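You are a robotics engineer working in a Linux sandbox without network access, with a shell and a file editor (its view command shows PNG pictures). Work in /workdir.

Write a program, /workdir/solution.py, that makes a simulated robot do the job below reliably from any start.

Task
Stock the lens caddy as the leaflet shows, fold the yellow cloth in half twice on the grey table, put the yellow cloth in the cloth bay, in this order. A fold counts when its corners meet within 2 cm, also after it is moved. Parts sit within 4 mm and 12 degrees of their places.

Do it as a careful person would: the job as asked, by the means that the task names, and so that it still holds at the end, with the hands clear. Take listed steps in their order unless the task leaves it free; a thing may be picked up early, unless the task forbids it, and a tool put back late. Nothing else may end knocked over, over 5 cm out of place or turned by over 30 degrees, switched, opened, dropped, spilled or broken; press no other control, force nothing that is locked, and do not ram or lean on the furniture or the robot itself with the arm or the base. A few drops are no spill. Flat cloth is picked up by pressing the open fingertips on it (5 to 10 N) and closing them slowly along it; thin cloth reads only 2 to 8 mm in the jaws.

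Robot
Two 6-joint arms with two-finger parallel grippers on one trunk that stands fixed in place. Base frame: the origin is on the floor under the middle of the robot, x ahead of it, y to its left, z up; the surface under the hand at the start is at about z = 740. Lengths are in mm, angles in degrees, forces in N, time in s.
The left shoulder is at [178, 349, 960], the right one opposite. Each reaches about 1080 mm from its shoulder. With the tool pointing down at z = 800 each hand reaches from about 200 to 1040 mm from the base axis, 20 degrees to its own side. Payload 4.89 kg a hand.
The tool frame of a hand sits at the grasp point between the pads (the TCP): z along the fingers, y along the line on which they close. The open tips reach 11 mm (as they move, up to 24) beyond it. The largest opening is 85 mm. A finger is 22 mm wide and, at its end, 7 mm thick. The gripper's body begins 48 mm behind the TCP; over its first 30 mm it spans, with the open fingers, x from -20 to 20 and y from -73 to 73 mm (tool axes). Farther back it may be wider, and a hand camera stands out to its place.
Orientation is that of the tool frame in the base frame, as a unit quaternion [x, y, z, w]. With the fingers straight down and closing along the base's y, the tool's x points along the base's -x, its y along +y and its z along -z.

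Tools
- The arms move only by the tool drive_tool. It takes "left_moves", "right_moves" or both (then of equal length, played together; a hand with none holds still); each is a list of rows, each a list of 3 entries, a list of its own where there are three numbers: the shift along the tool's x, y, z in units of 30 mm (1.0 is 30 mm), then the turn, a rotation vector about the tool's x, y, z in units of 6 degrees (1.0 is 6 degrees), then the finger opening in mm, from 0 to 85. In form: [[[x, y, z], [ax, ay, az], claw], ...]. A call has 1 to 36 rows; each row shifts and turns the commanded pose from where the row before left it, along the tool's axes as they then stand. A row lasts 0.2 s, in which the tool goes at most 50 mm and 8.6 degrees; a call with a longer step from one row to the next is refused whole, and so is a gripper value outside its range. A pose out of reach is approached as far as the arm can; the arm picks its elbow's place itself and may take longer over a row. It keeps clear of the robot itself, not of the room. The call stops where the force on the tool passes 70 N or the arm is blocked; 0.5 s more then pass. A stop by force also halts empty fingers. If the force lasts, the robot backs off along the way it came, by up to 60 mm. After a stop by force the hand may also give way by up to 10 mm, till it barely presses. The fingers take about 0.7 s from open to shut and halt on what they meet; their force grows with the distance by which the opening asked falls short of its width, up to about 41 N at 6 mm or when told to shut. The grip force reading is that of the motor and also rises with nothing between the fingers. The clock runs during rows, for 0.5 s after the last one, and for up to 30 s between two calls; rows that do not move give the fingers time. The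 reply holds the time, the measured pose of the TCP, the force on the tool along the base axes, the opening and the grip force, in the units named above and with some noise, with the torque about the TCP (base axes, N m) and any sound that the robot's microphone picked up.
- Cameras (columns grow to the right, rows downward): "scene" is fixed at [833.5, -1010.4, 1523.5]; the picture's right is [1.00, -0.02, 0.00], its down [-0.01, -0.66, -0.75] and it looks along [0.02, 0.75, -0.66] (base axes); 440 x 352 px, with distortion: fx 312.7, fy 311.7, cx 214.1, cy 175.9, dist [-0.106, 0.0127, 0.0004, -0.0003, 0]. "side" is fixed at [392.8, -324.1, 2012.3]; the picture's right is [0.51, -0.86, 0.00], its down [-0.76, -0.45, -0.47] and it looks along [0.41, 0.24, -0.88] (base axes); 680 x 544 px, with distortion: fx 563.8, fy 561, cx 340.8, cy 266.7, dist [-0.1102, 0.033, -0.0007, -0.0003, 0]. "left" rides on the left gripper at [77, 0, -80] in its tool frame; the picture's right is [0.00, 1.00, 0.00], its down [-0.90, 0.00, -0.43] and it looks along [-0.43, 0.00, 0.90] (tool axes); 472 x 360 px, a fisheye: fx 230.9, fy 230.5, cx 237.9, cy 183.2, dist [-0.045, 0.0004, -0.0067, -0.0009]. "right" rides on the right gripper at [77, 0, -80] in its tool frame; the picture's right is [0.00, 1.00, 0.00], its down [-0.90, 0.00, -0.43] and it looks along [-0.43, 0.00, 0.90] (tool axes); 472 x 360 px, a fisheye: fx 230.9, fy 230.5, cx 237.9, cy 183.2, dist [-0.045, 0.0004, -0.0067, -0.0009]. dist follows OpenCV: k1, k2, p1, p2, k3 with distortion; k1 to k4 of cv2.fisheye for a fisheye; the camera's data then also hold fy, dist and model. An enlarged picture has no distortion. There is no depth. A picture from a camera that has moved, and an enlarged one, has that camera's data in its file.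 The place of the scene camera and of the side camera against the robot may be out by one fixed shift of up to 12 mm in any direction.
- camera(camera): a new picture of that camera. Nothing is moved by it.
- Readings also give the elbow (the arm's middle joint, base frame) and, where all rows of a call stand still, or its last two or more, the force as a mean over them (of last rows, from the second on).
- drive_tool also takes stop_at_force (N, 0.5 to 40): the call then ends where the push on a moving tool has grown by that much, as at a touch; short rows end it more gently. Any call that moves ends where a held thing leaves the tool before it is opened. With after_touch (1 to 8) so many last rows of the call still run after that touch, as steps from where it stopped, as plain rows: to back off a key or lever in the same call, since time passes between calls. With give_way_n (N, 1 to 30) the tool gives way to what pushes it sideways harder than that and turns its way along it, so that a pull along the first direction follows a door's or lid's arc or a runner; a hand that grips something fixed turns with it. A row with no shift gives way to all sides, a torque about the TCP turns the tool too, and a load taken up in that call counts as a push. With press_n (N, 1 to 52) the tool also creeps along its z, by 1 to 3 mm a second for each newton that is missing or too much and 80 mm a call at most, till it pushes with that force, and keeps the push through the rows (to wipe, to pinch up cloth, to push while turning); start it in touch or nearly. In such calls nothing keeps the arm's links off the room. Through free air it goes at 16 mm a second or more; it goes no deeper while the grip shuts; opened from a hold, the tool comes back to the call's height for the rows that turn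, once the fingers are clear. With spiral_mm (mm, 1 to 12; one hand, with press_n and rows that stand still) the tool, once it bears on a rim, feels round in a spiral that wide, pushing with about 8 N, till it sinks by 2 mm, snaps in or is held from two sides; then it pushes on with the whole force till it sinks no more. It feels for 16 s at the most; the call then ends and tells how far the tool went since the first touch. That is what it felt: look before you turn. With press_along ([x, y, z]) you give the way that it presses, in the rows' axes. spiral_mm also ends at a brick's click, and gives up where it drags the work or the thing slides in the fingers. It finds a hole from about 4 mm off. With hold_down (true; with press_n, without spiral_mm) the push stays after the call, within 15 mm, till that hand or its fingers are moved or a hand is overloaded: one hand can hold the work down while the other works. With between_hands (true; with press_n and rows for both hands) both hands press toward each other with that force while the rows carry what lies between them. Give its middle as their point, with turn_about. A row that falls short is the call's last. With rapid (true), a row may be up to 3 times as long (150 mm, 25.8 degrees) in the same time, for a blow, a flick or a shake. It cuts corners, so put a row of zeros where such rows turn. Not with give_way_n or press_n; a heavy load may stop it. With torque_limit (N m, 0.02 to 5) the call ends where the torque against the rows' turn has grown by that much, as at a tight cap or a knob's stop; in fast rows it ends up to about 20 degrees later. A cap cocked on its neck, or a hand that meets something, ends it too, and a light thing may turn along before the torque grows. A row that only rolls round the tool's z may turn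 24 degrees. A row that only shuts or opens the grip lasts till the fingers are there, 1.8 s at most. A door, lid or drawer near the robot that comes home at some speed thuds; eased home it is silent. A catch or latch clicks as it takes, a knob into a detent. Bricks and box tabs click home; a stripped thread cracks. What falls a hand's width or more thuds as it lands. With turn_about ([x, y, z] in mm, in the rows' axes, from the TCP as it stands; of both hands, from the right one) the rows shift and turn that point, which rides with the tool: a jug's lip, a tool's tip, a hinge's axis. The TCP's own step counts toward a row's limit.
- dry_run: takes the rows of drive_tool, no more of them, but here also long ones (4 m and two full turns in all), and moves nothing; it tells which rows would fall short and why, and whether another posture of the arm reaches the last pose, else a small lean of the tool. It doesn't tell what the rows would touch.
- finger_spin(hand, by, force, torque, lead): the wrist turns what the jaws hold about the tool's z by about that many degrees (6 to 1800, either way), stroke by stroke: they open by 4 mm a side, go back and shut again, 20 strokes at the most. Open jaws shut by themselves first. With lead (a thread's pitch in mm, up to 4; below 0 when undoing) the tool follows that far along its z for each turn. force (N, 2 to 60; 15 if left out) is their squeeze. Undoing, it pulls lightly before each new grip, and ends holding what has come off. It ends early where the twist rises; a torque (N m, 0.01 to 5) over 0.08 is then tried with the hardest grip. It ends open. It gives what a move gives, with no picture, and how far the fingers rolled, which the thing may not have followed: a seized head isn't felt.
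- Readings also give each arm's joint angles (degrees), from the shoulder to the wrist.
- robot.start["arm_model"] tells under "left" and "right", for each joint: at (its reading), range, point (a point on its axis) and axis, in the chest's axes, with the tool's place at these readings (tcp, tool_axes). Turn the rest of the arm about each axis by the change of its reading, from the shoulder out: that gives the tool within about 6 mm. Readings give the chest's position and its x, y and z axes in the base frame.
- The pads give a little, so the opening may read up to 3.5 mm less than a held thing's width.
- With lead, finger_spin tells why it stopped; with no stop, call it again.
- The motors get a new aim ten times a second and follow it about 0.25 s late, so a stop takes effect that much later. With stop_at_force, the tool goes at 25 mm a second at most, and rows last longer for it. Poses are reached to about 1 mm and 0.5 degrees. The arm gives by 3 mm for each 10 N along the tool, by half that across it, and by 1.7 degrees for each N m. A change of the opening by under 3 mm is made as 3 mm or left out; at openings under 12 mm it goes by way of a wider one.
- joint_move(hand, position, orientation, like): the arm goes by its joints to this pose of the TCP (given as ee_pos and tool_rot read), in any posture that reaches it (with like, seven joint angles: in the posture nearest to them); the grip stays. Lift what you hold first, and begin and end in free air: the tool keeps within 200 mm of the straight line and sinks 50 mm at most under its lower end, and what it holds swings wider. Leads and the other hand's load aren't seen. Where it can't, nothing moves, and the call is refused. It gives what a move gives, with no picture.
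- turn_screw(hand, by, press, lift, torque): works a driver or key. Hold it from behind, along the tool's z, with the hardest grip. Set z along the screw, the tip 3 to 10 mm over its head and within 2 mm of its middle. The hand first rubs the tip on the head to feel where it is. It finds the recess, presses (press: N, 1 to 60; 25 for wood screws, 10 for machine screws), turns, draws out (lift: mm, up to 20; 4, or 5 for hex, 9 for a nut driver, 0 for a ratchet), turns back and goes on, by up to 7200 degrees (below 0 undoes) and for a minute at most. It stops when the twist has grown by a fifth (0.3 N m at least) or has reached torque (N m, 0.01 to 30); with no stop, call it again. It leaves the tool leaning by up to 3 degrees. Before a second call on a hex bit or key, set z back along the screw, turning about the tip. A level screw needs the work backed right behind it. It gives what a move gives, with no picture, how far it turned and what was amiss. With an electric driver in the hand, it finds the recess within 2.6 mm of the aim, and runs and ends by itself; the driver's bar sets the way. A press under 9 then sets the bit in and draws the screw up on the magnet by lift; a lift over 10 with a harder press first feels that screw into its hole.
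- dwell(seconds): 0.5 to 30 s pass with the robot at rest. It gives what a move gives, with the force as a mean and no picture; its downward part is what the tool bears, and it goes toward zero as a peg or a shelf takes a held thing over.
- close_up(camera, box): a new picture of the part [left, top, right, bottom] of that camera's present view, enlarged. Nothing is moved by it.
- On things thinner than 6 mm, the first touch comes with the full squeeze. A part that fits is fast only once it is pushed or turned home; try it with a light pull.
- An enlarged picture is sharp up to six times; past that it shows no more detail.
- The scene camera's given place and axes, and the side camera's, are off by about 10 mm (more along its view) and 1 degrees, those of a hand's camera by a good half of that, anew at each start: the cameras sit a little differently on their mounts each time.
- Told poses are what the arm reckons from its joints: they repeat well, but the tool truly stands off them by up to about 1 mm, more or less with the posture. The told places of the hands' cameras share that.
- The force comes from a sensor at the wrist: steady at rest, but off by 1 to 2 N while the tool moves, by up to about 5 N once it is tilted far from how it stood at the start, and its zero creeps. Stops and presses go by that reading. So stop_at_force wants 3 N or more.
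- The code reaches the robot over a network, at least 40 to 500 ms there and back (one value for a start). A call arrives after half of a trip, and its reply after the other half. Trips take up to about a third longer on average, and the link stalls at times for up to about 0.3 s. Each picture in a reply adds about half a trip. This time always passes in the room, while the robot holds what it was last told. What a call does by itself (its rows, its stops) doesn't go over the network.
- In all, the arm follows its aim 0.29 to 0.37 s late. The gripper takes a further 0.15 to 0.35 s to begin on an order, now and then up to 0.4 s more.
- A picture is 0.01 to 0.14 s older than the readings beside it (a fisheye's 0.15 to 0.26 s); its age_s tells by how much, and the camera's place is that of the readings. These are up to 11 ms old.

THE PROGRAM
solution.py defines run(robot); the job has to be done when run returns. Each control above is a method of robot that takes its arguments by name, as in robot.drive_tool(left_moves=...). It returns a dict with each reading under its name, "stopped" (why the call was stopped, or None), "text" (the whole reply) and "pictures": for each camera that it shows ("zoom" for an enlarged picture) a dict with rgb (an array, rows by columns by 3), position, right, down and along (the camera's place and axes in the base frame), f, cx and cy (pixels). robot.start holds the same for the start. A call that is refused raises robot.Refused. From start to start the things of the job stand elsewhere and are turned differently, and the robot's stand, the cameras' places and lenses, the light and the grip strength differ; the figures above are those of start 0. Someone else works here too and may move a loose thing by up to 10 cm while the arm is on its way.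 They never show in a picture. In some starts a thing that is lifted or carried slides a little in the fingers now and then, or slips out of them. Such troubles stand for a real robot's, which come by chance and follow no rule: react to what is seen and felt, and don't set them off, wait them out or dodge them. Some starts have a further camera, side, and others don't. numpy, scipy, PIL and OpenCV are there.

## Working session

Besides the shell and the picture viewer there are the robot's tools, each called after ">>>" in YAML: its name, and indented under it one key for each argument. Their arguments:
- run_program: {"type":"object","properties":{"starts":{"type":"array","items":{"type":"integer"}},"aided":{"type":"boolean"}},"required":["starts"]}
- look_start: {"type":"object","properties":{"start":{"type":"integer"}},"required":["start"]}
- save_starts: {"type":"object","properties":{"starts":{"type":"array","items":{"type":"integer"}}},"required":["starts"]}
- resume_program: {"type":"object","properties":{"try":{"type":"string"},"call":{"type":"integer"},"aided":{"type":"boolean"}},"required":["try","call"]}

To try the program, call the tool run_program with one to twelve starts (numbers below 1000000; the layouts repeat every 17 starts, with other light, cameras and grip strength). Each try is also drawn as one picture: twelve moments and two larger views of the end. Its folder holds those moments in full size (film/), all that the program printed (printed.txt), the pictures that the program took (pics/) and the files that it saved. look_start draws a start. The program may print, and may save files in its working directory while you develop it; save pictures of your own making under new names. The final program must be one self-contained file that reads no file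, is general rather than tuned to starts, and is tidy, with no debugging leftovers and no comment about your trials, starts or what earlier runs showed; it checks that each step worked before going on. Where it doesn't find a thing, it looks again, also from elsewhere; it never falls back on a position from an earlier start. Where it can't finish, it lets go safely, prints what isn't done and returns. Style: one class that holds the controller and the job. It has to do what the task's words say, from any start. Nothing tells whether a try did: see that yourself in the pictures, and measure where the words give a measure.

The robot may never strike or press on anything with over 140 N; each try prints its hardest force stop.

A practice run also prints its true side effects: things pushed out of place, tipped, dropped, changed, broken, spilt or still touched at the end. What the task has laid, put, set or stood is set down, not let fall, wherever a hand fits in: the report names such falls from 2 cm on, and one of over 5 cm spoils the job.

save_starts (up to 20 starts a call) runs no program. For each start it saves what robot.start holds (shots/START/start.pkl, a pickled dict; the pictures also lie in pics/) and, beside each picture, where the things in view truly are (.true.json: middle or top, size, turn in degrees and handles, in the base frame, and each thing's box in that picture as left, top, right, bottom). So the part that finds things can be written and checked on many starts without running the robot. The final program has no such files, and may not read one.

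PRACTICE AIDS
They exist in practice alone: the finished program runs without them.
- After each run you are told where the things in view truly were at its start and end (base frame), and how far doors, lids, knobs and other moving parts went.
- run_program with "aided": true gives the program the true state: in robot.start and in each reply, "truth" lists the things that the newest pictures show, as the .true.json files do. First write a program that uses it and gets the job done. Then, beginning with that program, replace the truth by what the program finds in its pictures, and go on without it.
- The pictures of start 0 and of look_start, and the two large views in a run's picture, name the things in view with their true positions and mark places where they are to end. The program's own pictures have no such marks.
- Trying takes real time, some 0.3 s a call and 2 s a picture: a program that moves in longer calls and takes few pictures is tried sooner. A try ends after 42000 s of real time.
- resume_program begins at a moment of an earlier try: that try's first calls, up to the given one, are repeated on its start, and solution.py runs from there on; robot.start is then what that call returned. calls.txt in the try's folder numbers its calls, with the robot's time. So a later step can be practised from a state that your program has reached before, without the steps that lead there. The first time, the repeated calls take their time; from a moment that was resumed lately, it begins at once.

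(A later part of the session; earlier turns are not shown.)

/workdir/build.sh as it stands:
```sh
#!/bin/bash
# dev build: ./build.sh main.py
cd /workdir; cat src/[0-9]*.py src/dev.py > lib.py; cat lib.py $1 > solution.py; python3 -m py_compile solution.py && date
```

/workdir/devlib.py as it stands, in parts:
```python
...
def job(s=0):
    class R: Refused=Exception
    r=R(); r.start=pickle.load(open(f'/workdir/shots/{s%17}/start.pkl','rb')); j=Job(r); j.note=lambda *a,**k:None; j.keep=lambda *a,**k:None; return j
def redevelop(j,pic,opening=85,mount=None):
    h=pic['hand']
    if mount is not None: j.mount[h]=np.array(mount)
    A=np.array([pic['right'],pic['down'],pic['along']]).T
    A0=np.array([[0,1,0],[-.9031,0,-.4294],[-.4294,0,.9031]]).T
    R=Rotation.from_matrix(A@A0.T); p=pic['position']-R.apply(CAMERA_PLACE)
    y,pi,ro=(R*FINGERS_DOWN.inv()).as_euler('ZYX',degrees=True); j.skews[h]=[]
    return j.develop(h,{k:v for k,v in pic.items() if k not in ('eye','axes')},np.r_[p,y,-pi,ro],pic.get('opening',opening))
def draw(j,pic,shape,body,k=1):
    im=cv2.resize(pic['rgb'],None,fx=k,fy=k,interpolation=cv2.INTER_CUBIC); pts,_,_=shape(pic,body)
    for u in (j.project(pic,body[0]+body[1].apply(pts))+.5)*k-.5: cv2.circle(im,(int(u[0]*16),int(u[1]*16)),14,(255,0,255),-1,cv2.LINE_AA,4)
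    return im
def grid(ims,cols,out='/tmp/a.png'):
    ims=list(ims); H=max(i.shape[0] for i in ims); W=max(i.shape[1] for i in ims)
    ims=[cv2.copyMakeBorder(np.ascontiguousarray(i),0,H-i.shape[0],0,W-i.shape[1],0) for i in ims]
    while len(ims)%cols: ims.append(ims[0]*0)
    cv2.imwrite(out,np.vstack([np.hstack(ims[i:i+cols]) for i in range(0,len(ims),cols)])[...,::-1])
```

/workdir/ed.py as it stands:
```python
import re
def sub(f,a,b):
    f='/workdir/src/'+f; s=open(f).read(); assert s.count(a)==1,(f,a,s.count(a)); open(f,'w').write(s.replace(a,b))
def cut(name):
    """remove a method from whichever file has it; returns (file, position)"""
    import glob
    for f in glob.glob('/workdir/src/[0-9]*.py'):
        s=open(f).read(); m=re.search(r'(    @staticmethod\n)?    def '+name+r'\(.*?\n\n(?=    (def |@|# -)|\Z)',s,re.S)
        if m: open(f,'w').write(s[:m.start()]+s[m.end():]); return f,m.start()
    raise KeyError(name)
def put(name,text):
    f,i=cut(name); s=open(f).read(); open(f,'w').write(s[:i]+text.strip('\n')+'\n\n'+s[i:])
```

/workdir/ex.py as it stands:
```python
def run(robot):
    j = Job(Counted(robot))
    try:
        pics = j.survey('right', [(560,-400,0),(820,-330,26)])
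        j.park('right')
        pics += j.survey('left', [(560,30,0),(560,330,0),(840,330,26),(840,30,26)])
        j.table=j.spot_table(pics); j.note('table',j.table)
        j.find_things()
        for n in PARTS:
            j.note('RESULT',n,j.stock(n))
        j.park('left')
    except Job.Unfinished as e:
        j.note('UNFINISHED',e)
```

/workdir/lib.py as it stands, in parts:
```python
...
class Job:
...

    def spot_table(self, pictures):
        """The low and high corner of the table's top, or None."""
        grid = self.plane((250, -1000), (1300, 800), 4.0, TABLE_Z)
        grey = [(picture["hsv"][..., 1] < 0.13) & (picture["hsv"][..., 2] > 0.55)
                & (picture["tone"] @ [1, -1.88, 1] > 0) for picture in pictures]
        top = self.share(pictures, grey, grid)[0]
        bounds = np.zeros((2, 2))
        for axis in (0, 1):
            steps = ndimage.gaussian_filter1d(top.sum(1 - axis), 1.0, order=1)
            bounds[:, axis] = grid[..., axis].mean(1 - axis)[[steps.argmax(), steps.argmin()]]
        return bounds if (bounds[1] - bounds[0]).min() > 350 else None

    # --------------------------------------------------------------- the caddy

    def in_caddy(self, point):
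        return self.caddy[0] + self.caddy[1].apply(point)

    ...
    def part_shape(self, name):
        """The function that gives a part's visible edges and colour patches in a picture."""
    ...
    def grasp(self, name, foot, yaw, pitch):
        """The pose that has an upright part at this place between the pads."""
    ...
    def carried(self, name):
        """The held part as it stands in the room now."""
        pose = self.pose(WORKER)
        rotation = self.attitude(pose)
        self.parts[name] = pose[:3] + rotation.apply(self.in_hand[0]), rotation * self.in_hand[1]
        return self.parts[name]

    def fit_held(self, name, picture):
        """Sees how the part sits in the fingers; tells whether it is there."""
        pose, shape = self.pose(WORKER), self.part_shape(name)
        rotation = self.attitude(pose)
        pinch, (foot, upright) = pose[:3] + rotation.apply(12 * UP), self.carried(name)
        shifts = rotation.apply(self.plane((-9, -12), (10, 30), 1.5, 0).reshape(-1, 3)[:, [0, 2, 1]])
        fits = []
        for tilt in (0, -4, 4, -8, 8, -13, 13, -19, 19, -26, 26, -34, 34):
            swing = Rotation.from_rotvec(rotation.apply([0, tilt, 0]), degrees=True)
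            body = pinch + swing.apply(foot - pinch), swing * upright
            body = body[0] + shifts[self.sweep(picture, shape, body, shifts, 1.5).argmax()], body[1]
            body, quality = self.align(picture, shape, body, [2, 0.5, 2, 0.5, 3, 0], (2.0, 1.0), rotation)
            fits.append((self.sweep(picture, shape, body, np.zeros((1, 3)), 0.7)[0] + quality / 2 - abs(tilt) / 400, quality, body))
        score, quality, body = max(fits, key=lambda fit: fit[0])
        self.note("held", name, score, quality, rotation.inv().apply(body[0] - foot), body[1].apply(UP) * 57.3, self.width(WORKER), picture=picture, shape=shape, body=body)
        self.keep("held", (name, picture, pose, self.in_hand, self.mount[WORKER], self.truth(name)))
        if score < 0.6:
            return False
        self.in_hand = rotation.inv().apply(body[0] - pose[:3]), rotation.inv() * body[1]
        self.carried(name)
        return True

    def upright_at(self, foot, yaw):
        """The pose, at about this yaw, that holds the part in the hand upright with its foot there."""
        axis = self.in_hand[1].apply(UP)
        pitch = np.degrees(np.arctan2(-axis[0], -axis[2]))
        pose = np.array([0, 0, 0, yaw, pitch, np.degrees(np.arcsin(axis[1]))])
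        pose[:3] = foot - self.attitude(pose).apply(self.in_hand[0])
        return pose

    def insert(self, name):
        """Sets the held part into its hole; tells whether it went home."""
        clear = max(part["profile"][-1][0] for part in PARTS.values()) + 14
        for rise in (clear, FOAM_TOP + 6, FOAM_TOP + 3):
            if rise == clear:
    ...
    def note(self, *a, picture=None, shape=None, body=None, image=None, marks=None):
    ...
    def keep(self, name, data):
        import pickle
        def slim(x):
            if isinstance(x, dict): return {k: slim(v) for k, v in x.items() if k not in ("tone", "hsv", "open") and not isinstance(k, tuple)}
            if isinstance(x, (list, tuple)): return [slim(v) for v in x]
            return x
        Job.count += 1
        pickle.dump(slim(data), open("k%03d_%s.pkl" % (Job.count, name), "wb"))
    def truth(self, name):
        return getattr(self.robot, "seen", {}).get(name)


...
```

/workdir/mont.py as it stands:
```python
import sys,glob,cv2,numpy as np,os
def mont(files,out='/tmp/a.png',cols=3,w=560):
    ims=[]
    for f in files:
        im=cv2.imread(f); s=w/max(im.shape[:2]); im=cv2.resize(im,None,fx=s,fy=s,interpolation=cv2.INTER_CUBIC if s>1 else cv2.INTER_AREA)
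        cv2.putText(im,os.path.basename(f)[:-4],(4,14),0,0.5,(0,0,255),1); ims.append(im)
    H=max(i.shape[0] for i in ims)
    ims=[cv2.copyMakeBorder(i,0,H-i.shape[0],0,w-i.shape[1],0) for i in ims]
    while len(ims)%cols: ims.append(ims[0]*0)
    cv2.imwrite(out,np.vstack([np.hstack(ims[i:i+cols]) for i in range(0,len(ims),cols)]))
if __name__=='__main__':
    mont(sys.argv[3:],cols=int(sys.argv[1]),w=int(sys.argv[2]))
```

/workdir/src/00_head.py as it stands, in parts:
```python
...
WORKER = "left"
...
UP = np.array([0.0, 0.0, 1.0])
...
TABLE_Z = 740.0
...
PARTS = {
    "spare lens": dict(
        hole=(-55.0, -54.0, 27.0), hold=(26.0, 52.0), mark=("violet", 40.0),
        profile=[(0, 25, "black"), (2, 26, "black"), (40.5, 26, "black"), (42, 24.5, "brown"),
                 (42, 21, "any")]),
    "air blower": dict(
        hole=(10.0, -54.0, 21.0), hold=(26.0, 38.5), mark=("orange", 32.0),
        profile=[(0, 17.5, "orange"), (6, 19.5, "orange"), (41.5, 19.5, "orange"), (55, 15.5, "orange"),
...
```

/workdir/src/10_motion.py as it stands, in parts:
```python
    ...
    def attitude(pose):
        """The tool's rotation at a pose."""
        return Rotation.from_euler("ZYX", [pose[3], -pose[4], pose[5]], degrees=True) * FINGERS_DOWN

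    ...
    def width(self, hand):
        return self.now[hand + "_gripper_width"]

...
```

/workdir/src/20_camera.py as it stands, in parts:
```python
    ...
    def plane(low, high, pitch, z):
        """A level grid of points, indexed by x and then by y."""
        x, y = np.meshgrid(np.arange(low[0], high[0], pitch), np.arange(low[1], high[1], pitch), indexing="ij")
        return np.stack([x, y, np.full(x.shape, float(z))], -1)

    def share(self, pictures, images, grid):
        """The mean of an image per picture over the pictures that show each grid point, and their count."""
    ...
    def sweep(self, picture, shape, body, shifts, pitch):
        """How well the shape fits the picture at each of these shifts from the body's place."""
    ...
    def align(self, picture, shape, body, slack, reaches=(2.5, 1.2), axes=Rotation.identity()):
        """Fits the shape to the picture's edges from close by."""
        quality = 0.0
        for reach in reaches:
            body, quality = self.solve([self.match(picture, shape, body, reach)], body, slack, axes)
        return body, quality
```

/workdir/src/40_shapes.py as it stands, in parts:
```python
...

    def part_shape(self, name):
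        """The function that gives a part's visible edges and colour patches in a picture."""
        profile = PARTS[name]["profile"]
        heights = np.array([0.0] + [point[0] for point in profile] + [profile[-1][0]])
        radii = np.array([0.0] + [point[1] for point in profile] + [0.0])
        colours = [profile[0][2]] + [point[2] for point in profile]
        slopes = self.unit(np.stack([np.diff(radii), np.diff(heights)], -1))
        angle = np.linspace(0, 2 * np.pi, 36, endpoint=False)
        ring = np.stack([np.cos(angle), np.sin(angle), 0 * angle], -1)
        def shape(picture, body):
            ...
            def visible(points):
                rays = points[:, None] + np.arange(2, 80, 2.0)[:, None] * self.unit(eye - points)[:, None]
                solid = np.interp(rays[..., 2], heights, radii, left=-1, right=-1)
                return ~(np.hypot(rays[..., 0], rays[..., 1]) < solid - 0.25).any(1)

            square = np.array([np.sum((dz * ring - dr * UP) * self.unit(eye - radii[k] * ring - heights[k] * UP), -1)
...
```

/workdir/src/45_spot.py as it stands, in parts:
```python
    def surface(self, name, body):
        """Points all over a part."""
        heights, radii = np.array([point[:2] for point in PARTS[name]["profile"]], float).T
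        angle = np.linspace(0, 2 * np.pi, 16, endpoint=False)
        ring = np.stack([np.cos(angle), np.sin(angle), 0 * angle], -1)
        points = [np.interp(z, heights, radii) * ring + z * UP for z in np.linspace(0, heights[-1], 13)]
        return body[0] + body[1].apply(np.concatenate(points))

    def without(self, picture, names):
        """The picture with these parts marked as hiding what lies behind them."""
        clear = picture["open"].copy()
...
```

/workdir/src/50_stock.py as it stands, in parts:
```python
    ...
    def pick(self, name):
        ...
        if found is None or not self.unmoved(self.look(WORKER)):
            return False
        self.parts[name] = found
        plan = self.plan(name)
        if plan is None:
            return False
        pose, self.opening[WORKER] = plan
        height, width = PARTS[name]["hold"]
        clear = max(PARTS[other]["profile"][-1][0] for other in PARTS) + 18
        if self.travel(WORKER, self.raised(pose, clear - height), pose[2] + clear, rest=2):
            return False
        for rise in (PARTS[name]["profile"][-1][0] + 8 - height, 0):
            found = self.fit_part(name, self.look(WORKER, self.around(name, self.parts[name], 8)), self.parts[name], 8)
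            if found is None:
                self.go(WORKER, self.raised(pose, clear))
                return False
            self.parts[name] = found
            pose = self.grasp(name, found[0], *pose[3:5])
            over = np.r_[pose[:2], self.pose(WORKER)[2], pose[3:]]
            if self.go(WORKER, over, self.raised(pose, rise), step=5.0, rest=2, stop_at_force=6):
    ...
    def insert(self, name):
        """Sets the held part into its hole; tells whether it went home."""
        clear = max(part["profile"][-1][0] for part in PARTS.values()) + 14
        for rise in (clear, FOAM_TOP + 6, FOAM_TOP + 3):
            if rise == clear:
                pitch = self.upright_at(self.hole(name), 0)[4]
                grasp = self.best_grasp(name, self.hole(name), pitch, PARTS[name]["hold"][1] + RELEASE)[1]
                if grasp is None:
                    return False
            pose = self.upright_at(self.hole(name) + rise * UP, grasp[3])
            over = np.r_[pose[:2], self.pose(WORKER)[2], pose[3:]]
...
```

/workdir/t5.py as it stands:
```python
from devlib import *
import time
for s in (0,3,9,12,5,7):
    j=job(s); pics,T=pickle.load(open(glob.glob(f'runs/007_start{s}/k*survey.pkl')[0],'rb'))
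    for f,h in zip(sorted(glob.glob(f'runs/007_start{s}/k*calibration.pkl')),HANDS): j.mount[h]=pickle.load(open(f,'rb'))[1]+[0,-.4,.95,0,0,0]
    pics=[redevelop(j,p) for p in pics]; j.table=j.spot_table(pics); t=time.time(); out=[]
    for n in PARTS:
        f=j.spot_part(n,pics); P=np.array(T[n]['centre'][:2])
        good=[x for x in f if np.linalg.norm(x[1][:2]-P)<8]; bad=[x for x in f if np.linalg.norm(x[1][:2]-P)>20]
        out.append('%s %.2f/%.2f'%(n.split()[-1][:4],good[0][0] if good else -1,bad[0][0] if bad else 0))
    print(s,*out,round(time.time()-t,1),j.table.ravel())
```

View /tmp/a.png

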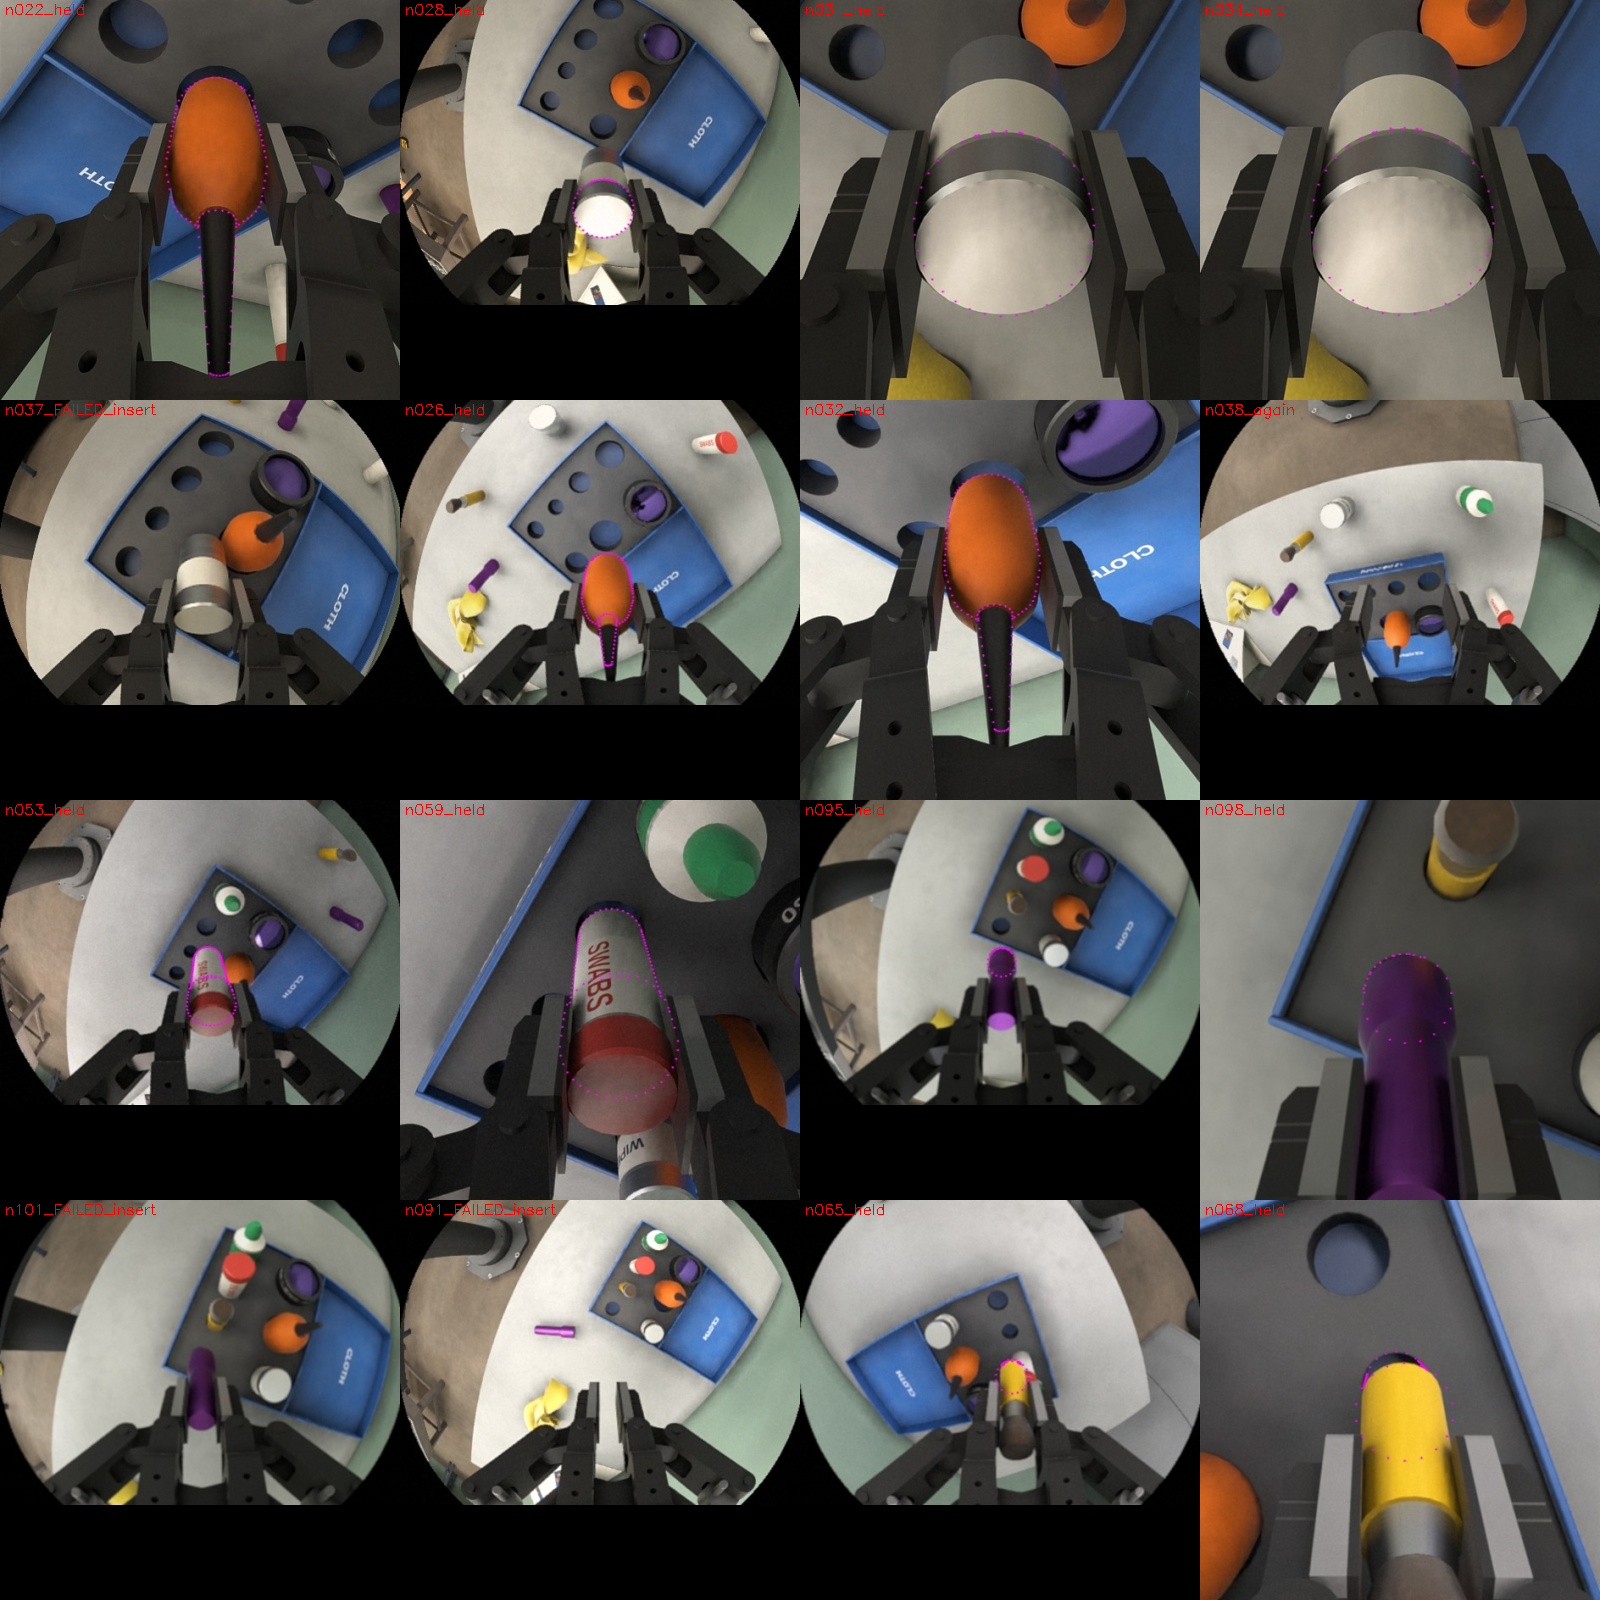

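```bash
cd /workdir && cat > t7.py <<'E'
from devlib import *
for s in (0,5,1,2,4):
    j=job(s); last=None; line=''
    for f in sorted(glob.glob(f'runs/009_start{s}/k*held.pkl')):
        n,pic,pose,inh,m,t=pickle.load(open(f,'rb')); R=j.attitude(pose); H=PARTS[n]['profile'][-1][0]
        nom=j.grasp(n,np.zeros(3),0,pose[4]*0); d=R.inv().apply(t['centre']-pose[:3])-[0,0,nom[2]-H/2]
        if n!=last: line+='\n%d %-8s'%(s,n[-8:]); last=n
        line+=' %s%s'%(d.round(0).astype(int).tolist(),{k:v for k,v in t.items() if k not in('name','centre','size','yaw','box')} or '')
    print(line.replace(', ',','))
print(t)
E
python3 t7.py
```

```text
0 are lens [0,0,0]{'tilt': 0,'foot_top_z': [857.0,899.0]} [0,0,0]{'tilt': 0,'foot_top_z': [776.0,819.0]} [0,-1,0]{'tilt': 6,'foot_top_z': [765.0,814.0]}
0 r blower [-1,0,1]{'tilt': 0,'foot_top_z': [855.0,953.0]} [-1,-1,1]{'tilt': 3,'foot_top_z': [776.0,876.0]} [0,0,1]{'tilt': 7,'foot_top_z': [773.0,876.0]}
0 ipes tin [1,0,-1]{'tilt': 0,'foot_top_z': [856.0,912.0]} [0,0,0]{'tilt': 25,'foot_top_z': [852.0,921.0]} [0,0,0]{'tilt': 26,'foot_top_z': [852.0,921.0]}

5 are lens [1,-1,6]{'tilt': 1,'foot_top_z': [852.0,895.0]} [1,0,6]{'tilt': 1,'foot_top_z': [772.0,815.0]} [1,0,6]{'tilt': 10,'foot_top_z': [767.0,821.0]}
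5 r blower [1,0,1]{'tilt': 0,'foot_top_z': [855.0,953.0]} [1,0,2]{'tilt': 3,'foot_top_z': [791.0,892.0]} [1,0,2]{'tilt': 13,'foot_top_z': [780.0,889.0]}
5 ipes tin [1,-1,0]{'tilt': 0,'foot_top_z': [856.0,912.0]} [1,-1,0]{'tilt': 1,'foot_top_z': [773.0,829.0]} [1,-1,0]{'tilt': 0,'foot_top_z': [768.0,824.0]}
5 d bottle [1,-1,1]{'tilt': 1,'foot_top_z': [856.0,937.0]} [0,-1,1]{'tilt': 1,'foot_top_z': [772.0,852.0]} [1,-1,0]{'tilt': 0,'foot_top_z': [767.0,848.0]}
5 wab tube [2,-1,0]{'tilt': 1,'foot_top_z': [855.0,931.0]} [1,-1,0]{'tilt': 1,'foot_top_z': [770.0,847.0]} [2,-1,0]{'tilt': 1,'foot_top_z': [766.0,843.0]}
5 ns brush [1,1,0]{'tilt': 0,'foot_top_z': [856.0,932.0]} [1,0,1]{'tilt': 26,'foot_top_z': [793.0,873.0]} [1,1,1]{'tilt': 27,'foot_top_z': [826.0,906.0]}

1 are lens [1,0,1]{'tilt': 0,'foot_top_z': [855.0,897.0]} [1,0,1]{'tilt': 5,'foot_top_z': [776.0,823.0]} [1,0,0]{'tilt': 10,'foot_top_z': [772.0,826.0]}
1 r blower [1,0,1]{'tilt': 1,'foot_top_z': [855.0,954.0]} [1,0,1]{'tilt': 6,'foot_top_z': [778.0,880.0]} [2,0,1]{'tilt': 7,'foot_top_z': [774.0,877.0]}
1 ipes tin [1,1,-1]{'tilt': 0,'foot_top_z': [857.0,913.0]} [1,0,0]{'tilt': 1,'foot_top_z': [770.0,827.0]} [1,0,-1]{'tilt': 1,'foot_top_z': [768.0,825.0]}
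1 d bottle [0,0,0]{'tilt': 0,'foot_top_z': [856.0,936.0]} [0,0,0]{'tilt': 1,'foot_top_z': [772.0,853.0]} [0,0,1]{'tilt': 0,'foot_top_z': [768.0,848.0]}
1 wab tube [1,0,0]{'tilt': 1,'foot_top_z': [856.0,932.0]} [1,1,0]{'tilt': 5,'foot_top_z': [784.0,863.0]} [1,1,0]{'tilt': 7,'foot_top_z': [768.0,848.0]}
1 ns brush [1,0,0]{'tilt': 0,'foot_top_z': [856.0,932.0]} [1,0,-1]{'tilt': 26,'foot_top_z': [796.0,876.0]} [1,0,0]{'tilt': 25,'foot_top_z': [808.0,888.0]}
1 on torch [4,0,2]{'tilt': 0,'foot_top_z': [856.0,930.0]} [5,0,2]{'tilt': 4,'foot_top_z': [774.0,850.0]} [5,0,1]{'tilt': 3,'foot_top_z': [770.0,846.0]}

2 are lens [1,0,0]{'tilt': 0,'foot_top_z': [855.0,897.0]} [0,0,0]{'tilt': 11,'foot_top_z': [770.0,825.0]} [1,0,0]{'tilt': 11,'foot_top_z': [766.0,821.0]}
2 r blower [0,0,1]{'tilt': 0,'foot_top_z': [856.0,954.0]} [0,0,1]{'tilt': 6,'foot_top_z': [776.0,879.0]} [0,0,1]{'tilt': 6,'foot_top_z': [773.0,876.0]}
2 ipes tin [0,0,0]{'tilt': 0,'foot_top_z': [856.0,912.0]} [0,0,0]{'tilt': 0,'foot_top_z': [771.0,827.0]} [1,0,0]{'tilt': 1,'foot_top_z': [769.0,826.0]}
2 d bottle [1,1,1]{'tilt': 0,'foot_top_z': [856.0,937.0]} [1,0,0]{'tilt': 0,'foot_top_z': [772.0,852.0]} [2,0,1]{'tilt': 1,'foot_top_z': [768.0,848.0]}
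2 wab tube [1,0,-1]{'tilt': 0,'foot_top_z': [856.0,933.0]} [1,0,0]{'tilt': 8,'foot_top_z': [771.0,851.0]} [1,0,-1]{'tilt': 2,'foot_top_z': [765.0,842.0]}

4 are lens [0,-1,0]{'tilt': 0,'foot_top_z': [855.0,898.0]} [1,0,0]{'tilt': 12,'foot_top_z': [769.0,825.0]} [1,0,0]{'tilt': 12,'foot_top_z': [766.0,821.0]}
4 r blower [0,0,3]{'tilt': 1,'foot_top_z': [854.0,953.0]} [1,0,2]{'tilt': 1,'foot_top_z': [792.0,891.0]} [1,0,2]{'tilt': 6,'foot_top_z': [773.0,876.0]}
4 ipes tin [0,0,1]{'tilt': 0,'foot_top_z': [854.0,910.0]} [0,0,0]{'tilt': 0,'foot_top_z': [770.0,827.0]} [0,0,1]{'tilt': 0,'foot_top_z': [769.0,825.0]}
4 d bottle [0,1,0]{'tilt': 0,'foot_top_z': [856.0,936.0]} [1,1,0]{'tilt': 1,'foot_top_z': [772.0,853.0]} [1,0,0]{'tilt': 0,'foot_top_z': [768.0,848.0]}
4 wab tube [0,-1,0]{'tilt': 0,'foot_top_z': [856.0,932.0]} [1,0,0]{'tilt': 1,'foot_top_z': [770.0,846.0]} [1,0,0]{'tilt': 1,'foot_top_z': [765.0,842.0]}
4 ns brush [0,0,1]{'tilt': 0,'foot_top_z': [856.0,932.0]} [0,1,1]{'tilt': 25,'foot_top_z': [794.0,874.0]} [0,1,1]{'tilt': 25,'foot_top_z': [812.0,892.0]}
4 on torch [0,0,1]{'tilt': 0,'foot_top_z': [856.0,930.0]} [0,0,1]{'tilt': 26,'foot_top_z': [788.0,868.0]}
{'name': 'inspection torch', 'centre': [587.0, 120.0, 828.0], 'size': [22.0, 22.0, 74.0], 'yaw': 140.0, 'tilt': 26, 'foot_top_z': [788.0, 868.0]}
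```

```bash
cd /workdir && cat > t8.py <<'E'
from devlib import *
ims=[]
for s,k in ((4,1),(2,0)):
    j=job(s); fs=[pickle.load(open(f,'rb')) for f in sorted(glob.glob(f'runs/009_start{s}/k*held.pkl'))]
    if s==2: j=job(1); fs=[pickle.load(open(f,'rb')) for f in sorted(glob.glob(f'runs/009_start1/k*held.pkl'))]
    for n in PARTS:
        n,pic,pose,inh,m,t=[f for f in fs if f[0]==n][0]; inh0=inh
        n,pic,pose,inh,m,t=[f for f in fs if f[0]==n][k]
        pic=redevelop(j,pic,mount=m); j.in_hand=inh0; R=j.attitude(pose); body=pose[:3]+R.apply(inh0[0]),R*inh0[1]
        pic['rgb']=(pic['rgb']*np.where(pic['open'][...,None]>0,[1,1,1],[.6,1.3,1.3])).clip(0,255).astype(np.uint8)
        if k==0: im=draw(j,pic,j.part_shape(n),body,2)[250:720,360:590]
        else: im=draw(j,pic,j.part_shape(n),body)[:470,121:351]
        ims.append(im)
grid(ims,7)
E
python3 t8.py
```

```text
(no output)
```

View /tmp/a.png

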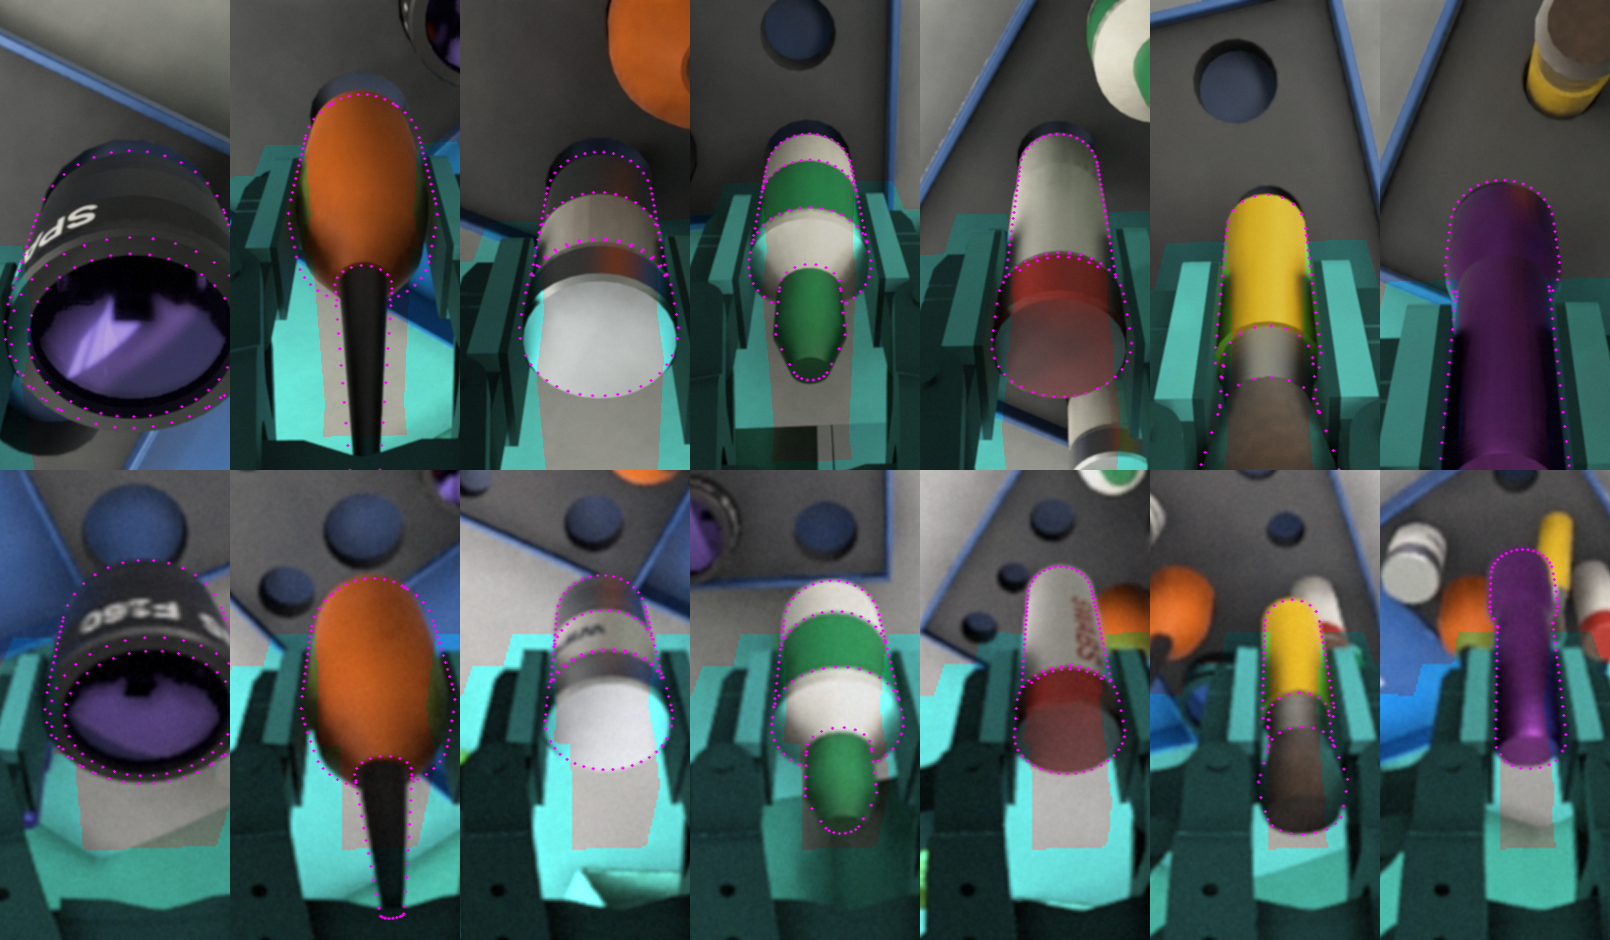

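```bash
cd /workdir && python3 - <<'E'
from ed import *
sub('00_head.py','hold=(26.0, 38.5)','hold=(29.5, 39.0)')
put('fit_held','''
    def fit_held(self, name, picture):
        """Sees how far the part has slid in the fingers; tells whether it is there."""
        pose, outline = self.pose(WORKER), self.part_shape(name)
        rotation = self.attitude(pose)
        pinch, (foot, upright) = pose[:3] + rotation.apply(12 * UP), self.carried(name)
        squash = max(0.0, 1 - (self.width(WORKER) + 0.8) / PARTS[name]["hold"][1])
        across = upright.inv().apply(rotation.apply([0, 1, 0]))

        def shape(picture, body):
            points, tangents, _ = outline(picture, body)
            points = points - squash * np.outer(points @ across, across)
            telling = np.abs(tangents @ across) > 0.6
            telling |= np.arange(len(points)) % 4 == 0
            return points[telling], tangents[telling], {}

        slides = self.plane((-8, -8), (8.1, 18), 1.0, 0).reshape(-1, 3)[:, [0, 2, 1]]
        fits = []
        for tilt in (0, -6, 6, -12, 12, -18, 18):
            swing = Rotation.from_rotvec(rotation.apply([0, tilt, 0]), degrees=True)
            body = pinch + swing.apply(foot - pinch), swing * upright
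            scores = self.sweep(picture, shape, body, rotation.apply(slides), 1.0)
            scores -= 0.003 * np.linalg.norm(slides, axis=1) + (0.05 + 0.003 * abs(tilt) if tilt else 0)
            fits.append((scores.max(), tilt, (body[0] + rotation.apply(slides[scores.argmax()]), body[1])))
        score, tilt, body = max(fits, key=lambda fit: fit[0])
        body, quality = self.align(picture, shape, body, [0.5, 0, 0.5, 0, 1 if tilt else 0, 0], (1.0,), rotation)
        self.note("held", name, score, quality, rotation.inv().apply(body[0] - foot), tilt, self.width(WORKER), picture=picture, shape=shape, body=body)
        self.keep("held", (name, picture, pose, self.in_hand, self.mount[WORKER], self.truth(name), self.width(WORKER)))
        if score < 0.3:
            return False
        self.in_hand = rotation.inv().apply(body[0] - pose[:3]), rotation.inv() * body[1]
        self.carried(name)
        return True
''')
E
./build.sh ex.py; cat > t9.py <<'E'
from devlib import *
rng=np.random.default_rng(0); res={}
for s in (0,5,1,2,4):
    j=job(s); first={}
    for f in sorted(glob.glob(f'runs/009_start{s}/k*held.pkl')):
        n,pic,pose,inh,m,t=pickle.load(open(f,'rb'))[:6]; R=j.attitude(pose); H=PARTS[n]['profile'][-1][0]
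        inh=first.setdefault(n,inh); pic=redevelop(j,pic,mount=m); j.pose=lambda h:pose; j.width=lambda h:pic['opening']
        out=[]
        for pert in ([0,0,0],[rng.uniform(-4,4),0,-rng.uniform(0,9)]):
            j.in_hand=(inh[0]+pert,inh[1]); got=[]; j.note=lambda *a,**k:got.extend(a)
            j.fit_held(n,pic); b=j.parts[n]; d=R.inv().apply(b[0]+b[1].apply(H/2*UP)-t['centre'])
            out.append((got[2],d[0],d[2],got[5]))
        res.setdefault((n,'z' if pic.get('model')!='fisheye' else 'f'),[]).append(out)
for k,v in sorted(res.items()):
    v=np.array(v); print(k,'score',v[:,0,0].min().round(2),v[:,0,0].mean().round(2),'dx',v[:,0,1].round(1),'dz',v[:,0,2].round(1),'tilts',(v[:,:,3]!=0).sum(),'pert',np.abs(v[:,1,1:3]-v[:,0,1:3]).max().round(1))
E
python3 t9.py | sed 's/  */ /g'; python3 mont.py 3 400 runs/009_start6/pics/0{02,05}_right.png runs/009_start6/pics/0{09,11,14,16}_left.png
```

```text
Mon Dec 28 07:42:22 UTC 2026
('air blower', 'f') score 0.48 0.5 dx [ 1. -0.9 0.2 0.2 1.1] dz [-1.3 0.3 -0. -0.7 -0.7] tilts 0 pert 1.0
('air blower', 'z') score 0.51 0.56 dx [-0.1 -0.5 -0.4 -0.3 -0.2 -0.8 -0.8 -0.9 -0.2 0.2] dz [-0.1 0.8 -0.5 0.2 -0.1 0. -0. 0.2 -1.4 -0.8] tilts 0 pert 0.3
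('inspection torch', 'f') score 0.47 0.52 dx [-0.5 -1.8] dz [0.4 1.4] tilts 0 pert 0.1
('inspection torch', 'z') score 0.44 0.53 dx [-0.7 -0.2 -0.5] dz [-0.5 -0.6 -0.7] tilts 0 pert 2.7
('lens brush', 'f') score 0.41 0.43 dx [-0.7 -0.4 0. ] dz [-0.5 -0.3 -0.8] tilts 0 pert 0.3
('lens brush', 'z') score 0.39 0.4 dx [-1.2 -1.2 -0.8 -1.2 -0.2 -0.3] dz [-0.6 -0.2 -0. 0.5 -0.7 -0.5] tilts 0 pert 1.1
('lens fluid bottle', 'f') score 0.63 0.65 dx [-1.2 -0.5 -0.7 -0. ] dz [-0.7 -0.1 -0.5 -0.3] tilts 0 pert 0.2
('lens fluid bottle', 'z') score 0.65 0.7 dx [-0.8 -0.8 -0.8 -0.1 -0.5 -0.8 -0.5 -1.1] dz [-0.7 -0.5 -0.1 -1.2 -0.5 -1. -0.3 -0.5] tilts 0 pert 0.4
('spare lens', 'f') score 0.64 0.65 dx [-0. -4.2 -1.2 -4.6 -4.1] dz [0.3 8.1 0.1 9.4 7.2] tilts 0 pert 9.0
('spare lens', 'z') score 0.64 0.67 dx [-0.3 -0.2 -0.7 -0.6 -0.8 -0.7 -0.4 -3. -4.2 -3.8] dz [ 0.6 -0.5 -0.7 -0.5 -0.5 0.2 -0.3 5. 6.1 5.3] tilts 0 pert 5.2
('swab tube', 'f') score 0.63 0.66 dx [-1.2 -0.6 -0.4 -0.8] dz [ 0.2 -0.4 0.6 -0.1] tilts 0 pert 0.3
('swab tube', 'z') score 0.6 0.63 dx [-0.2 -1.3 -0.1 -0.2 -0.4 -0.3 -0.3 -1. ] dz [-0.4 0.7 -0.9 -1.3 -0.4 0. -1. -0.5] tilts 0 pert 0.7
('wipes tin', 'f') score 0.5 0.54 dx [-0.6 -0.5 -1. 0. -0.8] dz [-0. 0.5 0.1 0.1 -0.6] tilts 0 pert 0.4
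('wipes tin', 'z') score 0.57 0.61 dx [-0.6 -0.9 -1.1 -0.4 -1.2 -0.5 -0.1 -1.2 -0.8 -0.8] dz [-0.3 -0.3 0.3 -0.2 -1. -0.5 -0.5 -0.5 0.2 -0.1] tilts 0 pert 0.4
```

View /tmp/a.png

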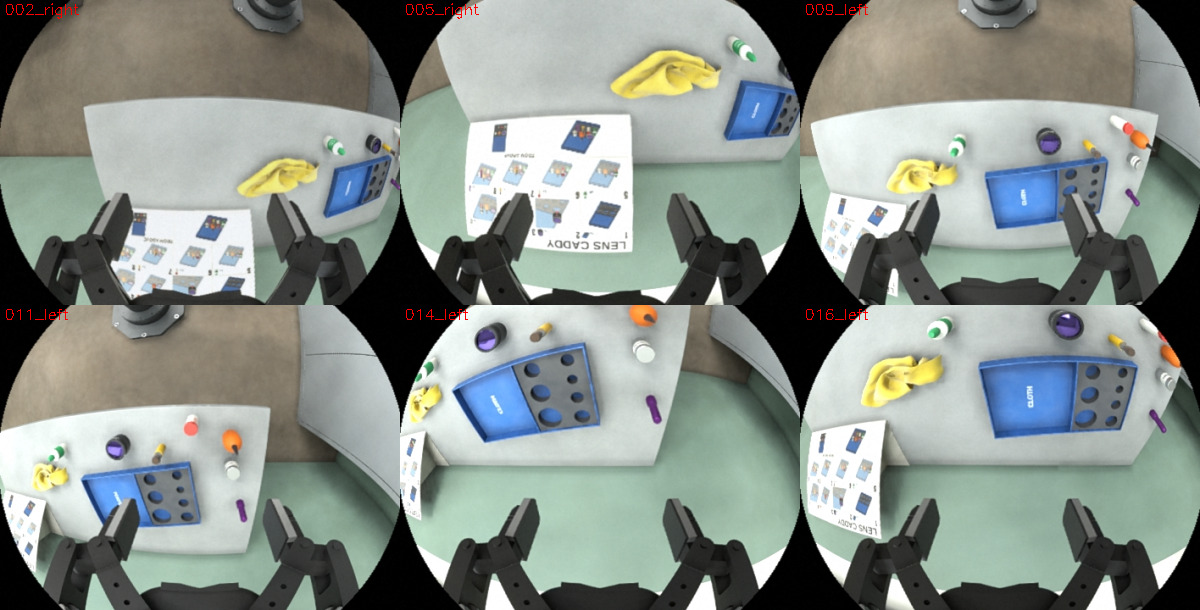

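```bash
cd /workdir && python3 - <<'E'
from ed import *
put('spot_table','''
    def spot_table(self, pictures):
        """The low and high corner of the table's top, or None."""
        grid = self.plane((250, -1000), (1300, 800), 4.0, TABLE_Z)
        grey = [(picture["hsv"][..., 1] < 0.13) & (picture["hsv"][..., 2] > 0.55)
                & (picture["tone"] @ [1, -1.88, 1] > 0) for picture in pictures]
        top = self.share(pictures, grey, grid)[0]
        bounds = np.zeros((2, 2))
        for axis, least in ((1, 800), (0, 380)):
            steps = ndimage.gaussian_filter1d(top.sum(1 - axis), 1.0, order=1)
            line = grid[..., axis].mean(1 - axis)
            pairs = (steps[:, None] - steps) * (line - line[:, None] > least)
            bounds[:, axis] = line[list(np.unravel_index(pairs.argmax(), pairs.shape))]
            top *= np.abs(grid[..., 1] - (bounds[1, 1] - 300)) < 300
        return bounds if pairs.max() > 20 else None
''')
E
./build.sh ex.py; cat > t10.py <<'E'
from devlib import *
import json
from PIL import Image
j=job(6); pics=[]
for f in sorted(glob.glob('runs/009_start6/pics/0*t.json'))[2:]:
    d={k:(np.array(v) if isinstance(v,list) else v) for k,v in json.load(open(f)).items()}; d['rgb']=np.array(Image.open(f[:-4]+'png').convert('RGB')); d['hand']='left' if 'left' in f else 'right'; pics.append(redevelop(j,d))
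print(j.spot_table(pics))
ims=[]
for s in (5,2,4):
    j=job(s); fs=[pickle.load(open(f,'rb')) for f in sorted(glob.glob(f'runs/009_start{s}/k*held.pkl'))][:2]
    for n,pic,pose,inh,m,t in fs:
        pic=redevelop(j,pic,mount=m); j.pose=lambda h:pose; j.width=lambda h:pic['opening']; j.in_hand=fs[0][3]
        j.fit_held(n,pic); im=draw(j,pic,j.part_shape(n),j.parts[n],2 if pic.get('model')=='fisheye' else 1)
        ims.append(im[280:640,310:640] if pic.get('model')=='fisheye' else im[100:460,70:400])
grid(ims,6)
E
python3 t10.py
```

```text
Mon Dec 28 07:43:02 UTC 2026
[[ 550. -696.]
 [1046.  484.]]
```

View /tmp/a.png

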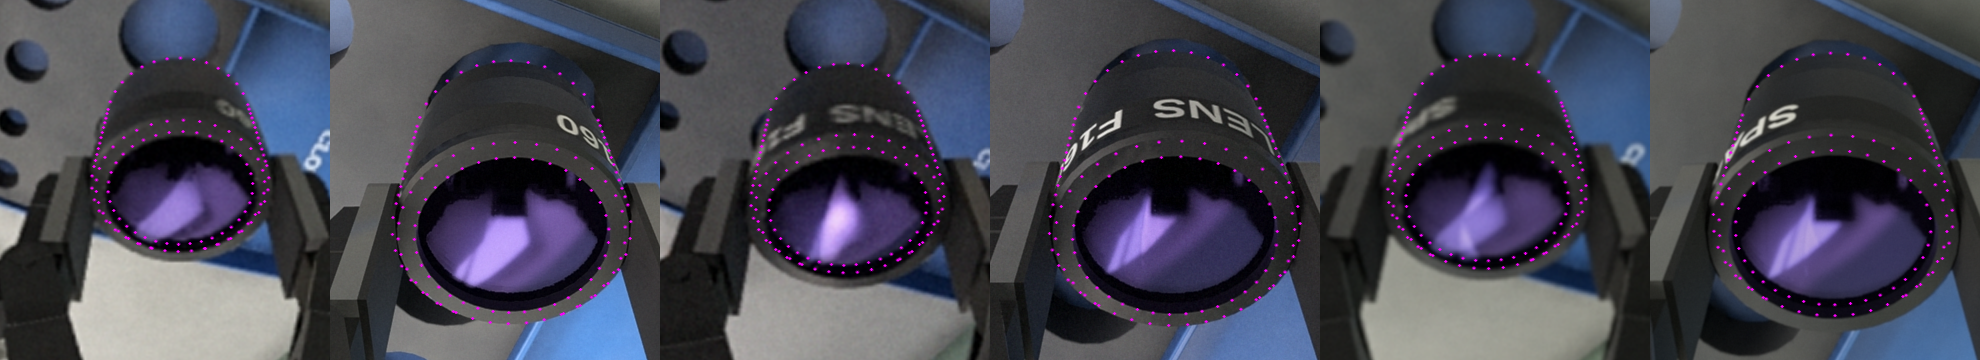

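```bash
cd /workdir && python3 - <<'E'
from ed import *
sub('00_head.py','''(42, 24.5, "brown"),
                 (42, 21, "any")]),''','''(42, 24.5, "brown"),
                 (42, 21, "black"), (39, 21, "any")]),''')
sub('40_shapes.py','''        ring = np.stack([np.cos(angle), np.sin(angle), 0 * angle], -1)

''','''        ring = np.stack([np.cos(angle), np.sin(angle), 0 * angle], -1)
        section = np.stack([np.where(radii > 0, radii, -2), heights + 1], -1)
        solid = cv2.fillPoly(np.zeros((1000, 300), np.uint8), [(10 * section).astype(np.int32)], 1)
        solid = cv2.erode(solid, np.ones((7, 7), np.uint8))

''')
sub('40_shapes.py','''                solid = np.interp(rays[..., 2], heights, radii, left=-1, right=-1)
                return ~(np.hypot(rays[..., 0], rays[..., 1]) < solid - 0.25).any(1)
''','''                cuts = np.stack([np.hypot(rays[..., 0], rays[..., 1]), rays[..., 2] + 1], -1)
                columns, rows = np.moveaxis(np.clip(10 * cuts, 0, [299, 999]).astype(int), -1, 0)
                return ~solid[rows, columns].any(1)
''')
sub('40_shapes.py','''    def part_shape(self, name):''','''    @staticmethod
    def height(name):
        return max(point[0] for point in PARTS[name]["profile"])

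    def part_shape(self, name):''')
sub('45_spot.py','''        points = [np.interp(z, heights, radii) * ring + z * UP for z in np.linspace(0, heights[-1], 13)]
''','''        heights = np.maximum.accumulate(heights) + 1e-3 * np.arange(len(heights))
        points = [np.interp(z, heights, radii) * ring + z * UP for z in np.linspace(0, self.height(name), 13)]
''')
sub('50_stock.py','max(PARTS[other]["profile"][-1][0] for other in PARTS)','max(map(self.height, PARTS))')
sub('50_stock.py','max(part["profile"][-1][0] for part in PARTS.values())','max(map(self.height, PARTS))')
sub('50_stock.py','PARTS[name]["profile"][-1][0] + 8','self.height(name) + 8')
sub('50_stock.py','1 - (self.width(WORKER) + 0.8) /','1 - (self.width(WORKER) + 1.2) /')
E
./build.sh ex.py; sed -i "s/H=PARTS\[n\]\['profile'\]\[-1\]\[0\]/H=j.height(n)/" t9.py; python3 t9.py | sed 's/  */ /g' | grep -E "lens'|brush|torch"; python3 t5.py
```

```text
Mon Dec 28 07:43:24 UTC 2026
('inspection torch', 'f') score 0.47 0.52 dx [-0.5 -1.8] dz [0.4 1.4] tilts 0 pert 0.1
('inspection torch', 'z') score 0.44 0.53 dx [-0.7 -0.2 -0.5] dz [-0.5 -0.6 -0.7] tilts 0 pert 2.7
('lens brush', 'f') score 0.41 0.43 dx [-0.7 -0.4 0. ] dz [-0.5 -0.3 -0.8] tilts 0 pert 0.3
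('lens brush', 'z') score 0.39 0.4 dx [-1.2 -1.2 -0.8 -1.2 -0.2 -0.3] dz [-0.6 -0.2 -0. 0.5 -0.7 -0.5] tilts 0 pert 1.1
('spare lens', 'f') score 0.64 0.66 dx [-2.4 -1.4 -3.9 -3.6 -3.7] dz [5.7 1.1 5.8 6.3 6.3] tilts 0 pert 5.6
('spare lens', 'z') score 0.66 0.69 dx [-2.6 -0.3 -1. -0.7 -0.9 -0.8 -2.7 -2.9 -3.7 -3.7] dz [ 5.7 -0.3 -0.1 -0.3 -0.4 0.3 4.8 4.9 4.7 5. ] tilts 0 pert 4.8Traceback (most recent call last):
  File "/workdir/t5.py", line 8, in <module>
    f=j.spot_part(n,pics); P=np.array(T[n]['centre'][:2])
  File "/workdir/lib.py", line 731, in spot_part
    body = np.r_[place[:2], self.ground(place)], Rotation.identity()
                            ~~~~~~~~~~~^^^^^^^
  File "/workdir/lib.py", line 741, in ground
    local = self.caddy[1].inv().apply(np.r_[place[:2], TABLE_Z] - self.caddy[0])
            ~~~~~~~~~~^^^
TypeError: 'NoneType' object is not subscriptable
```

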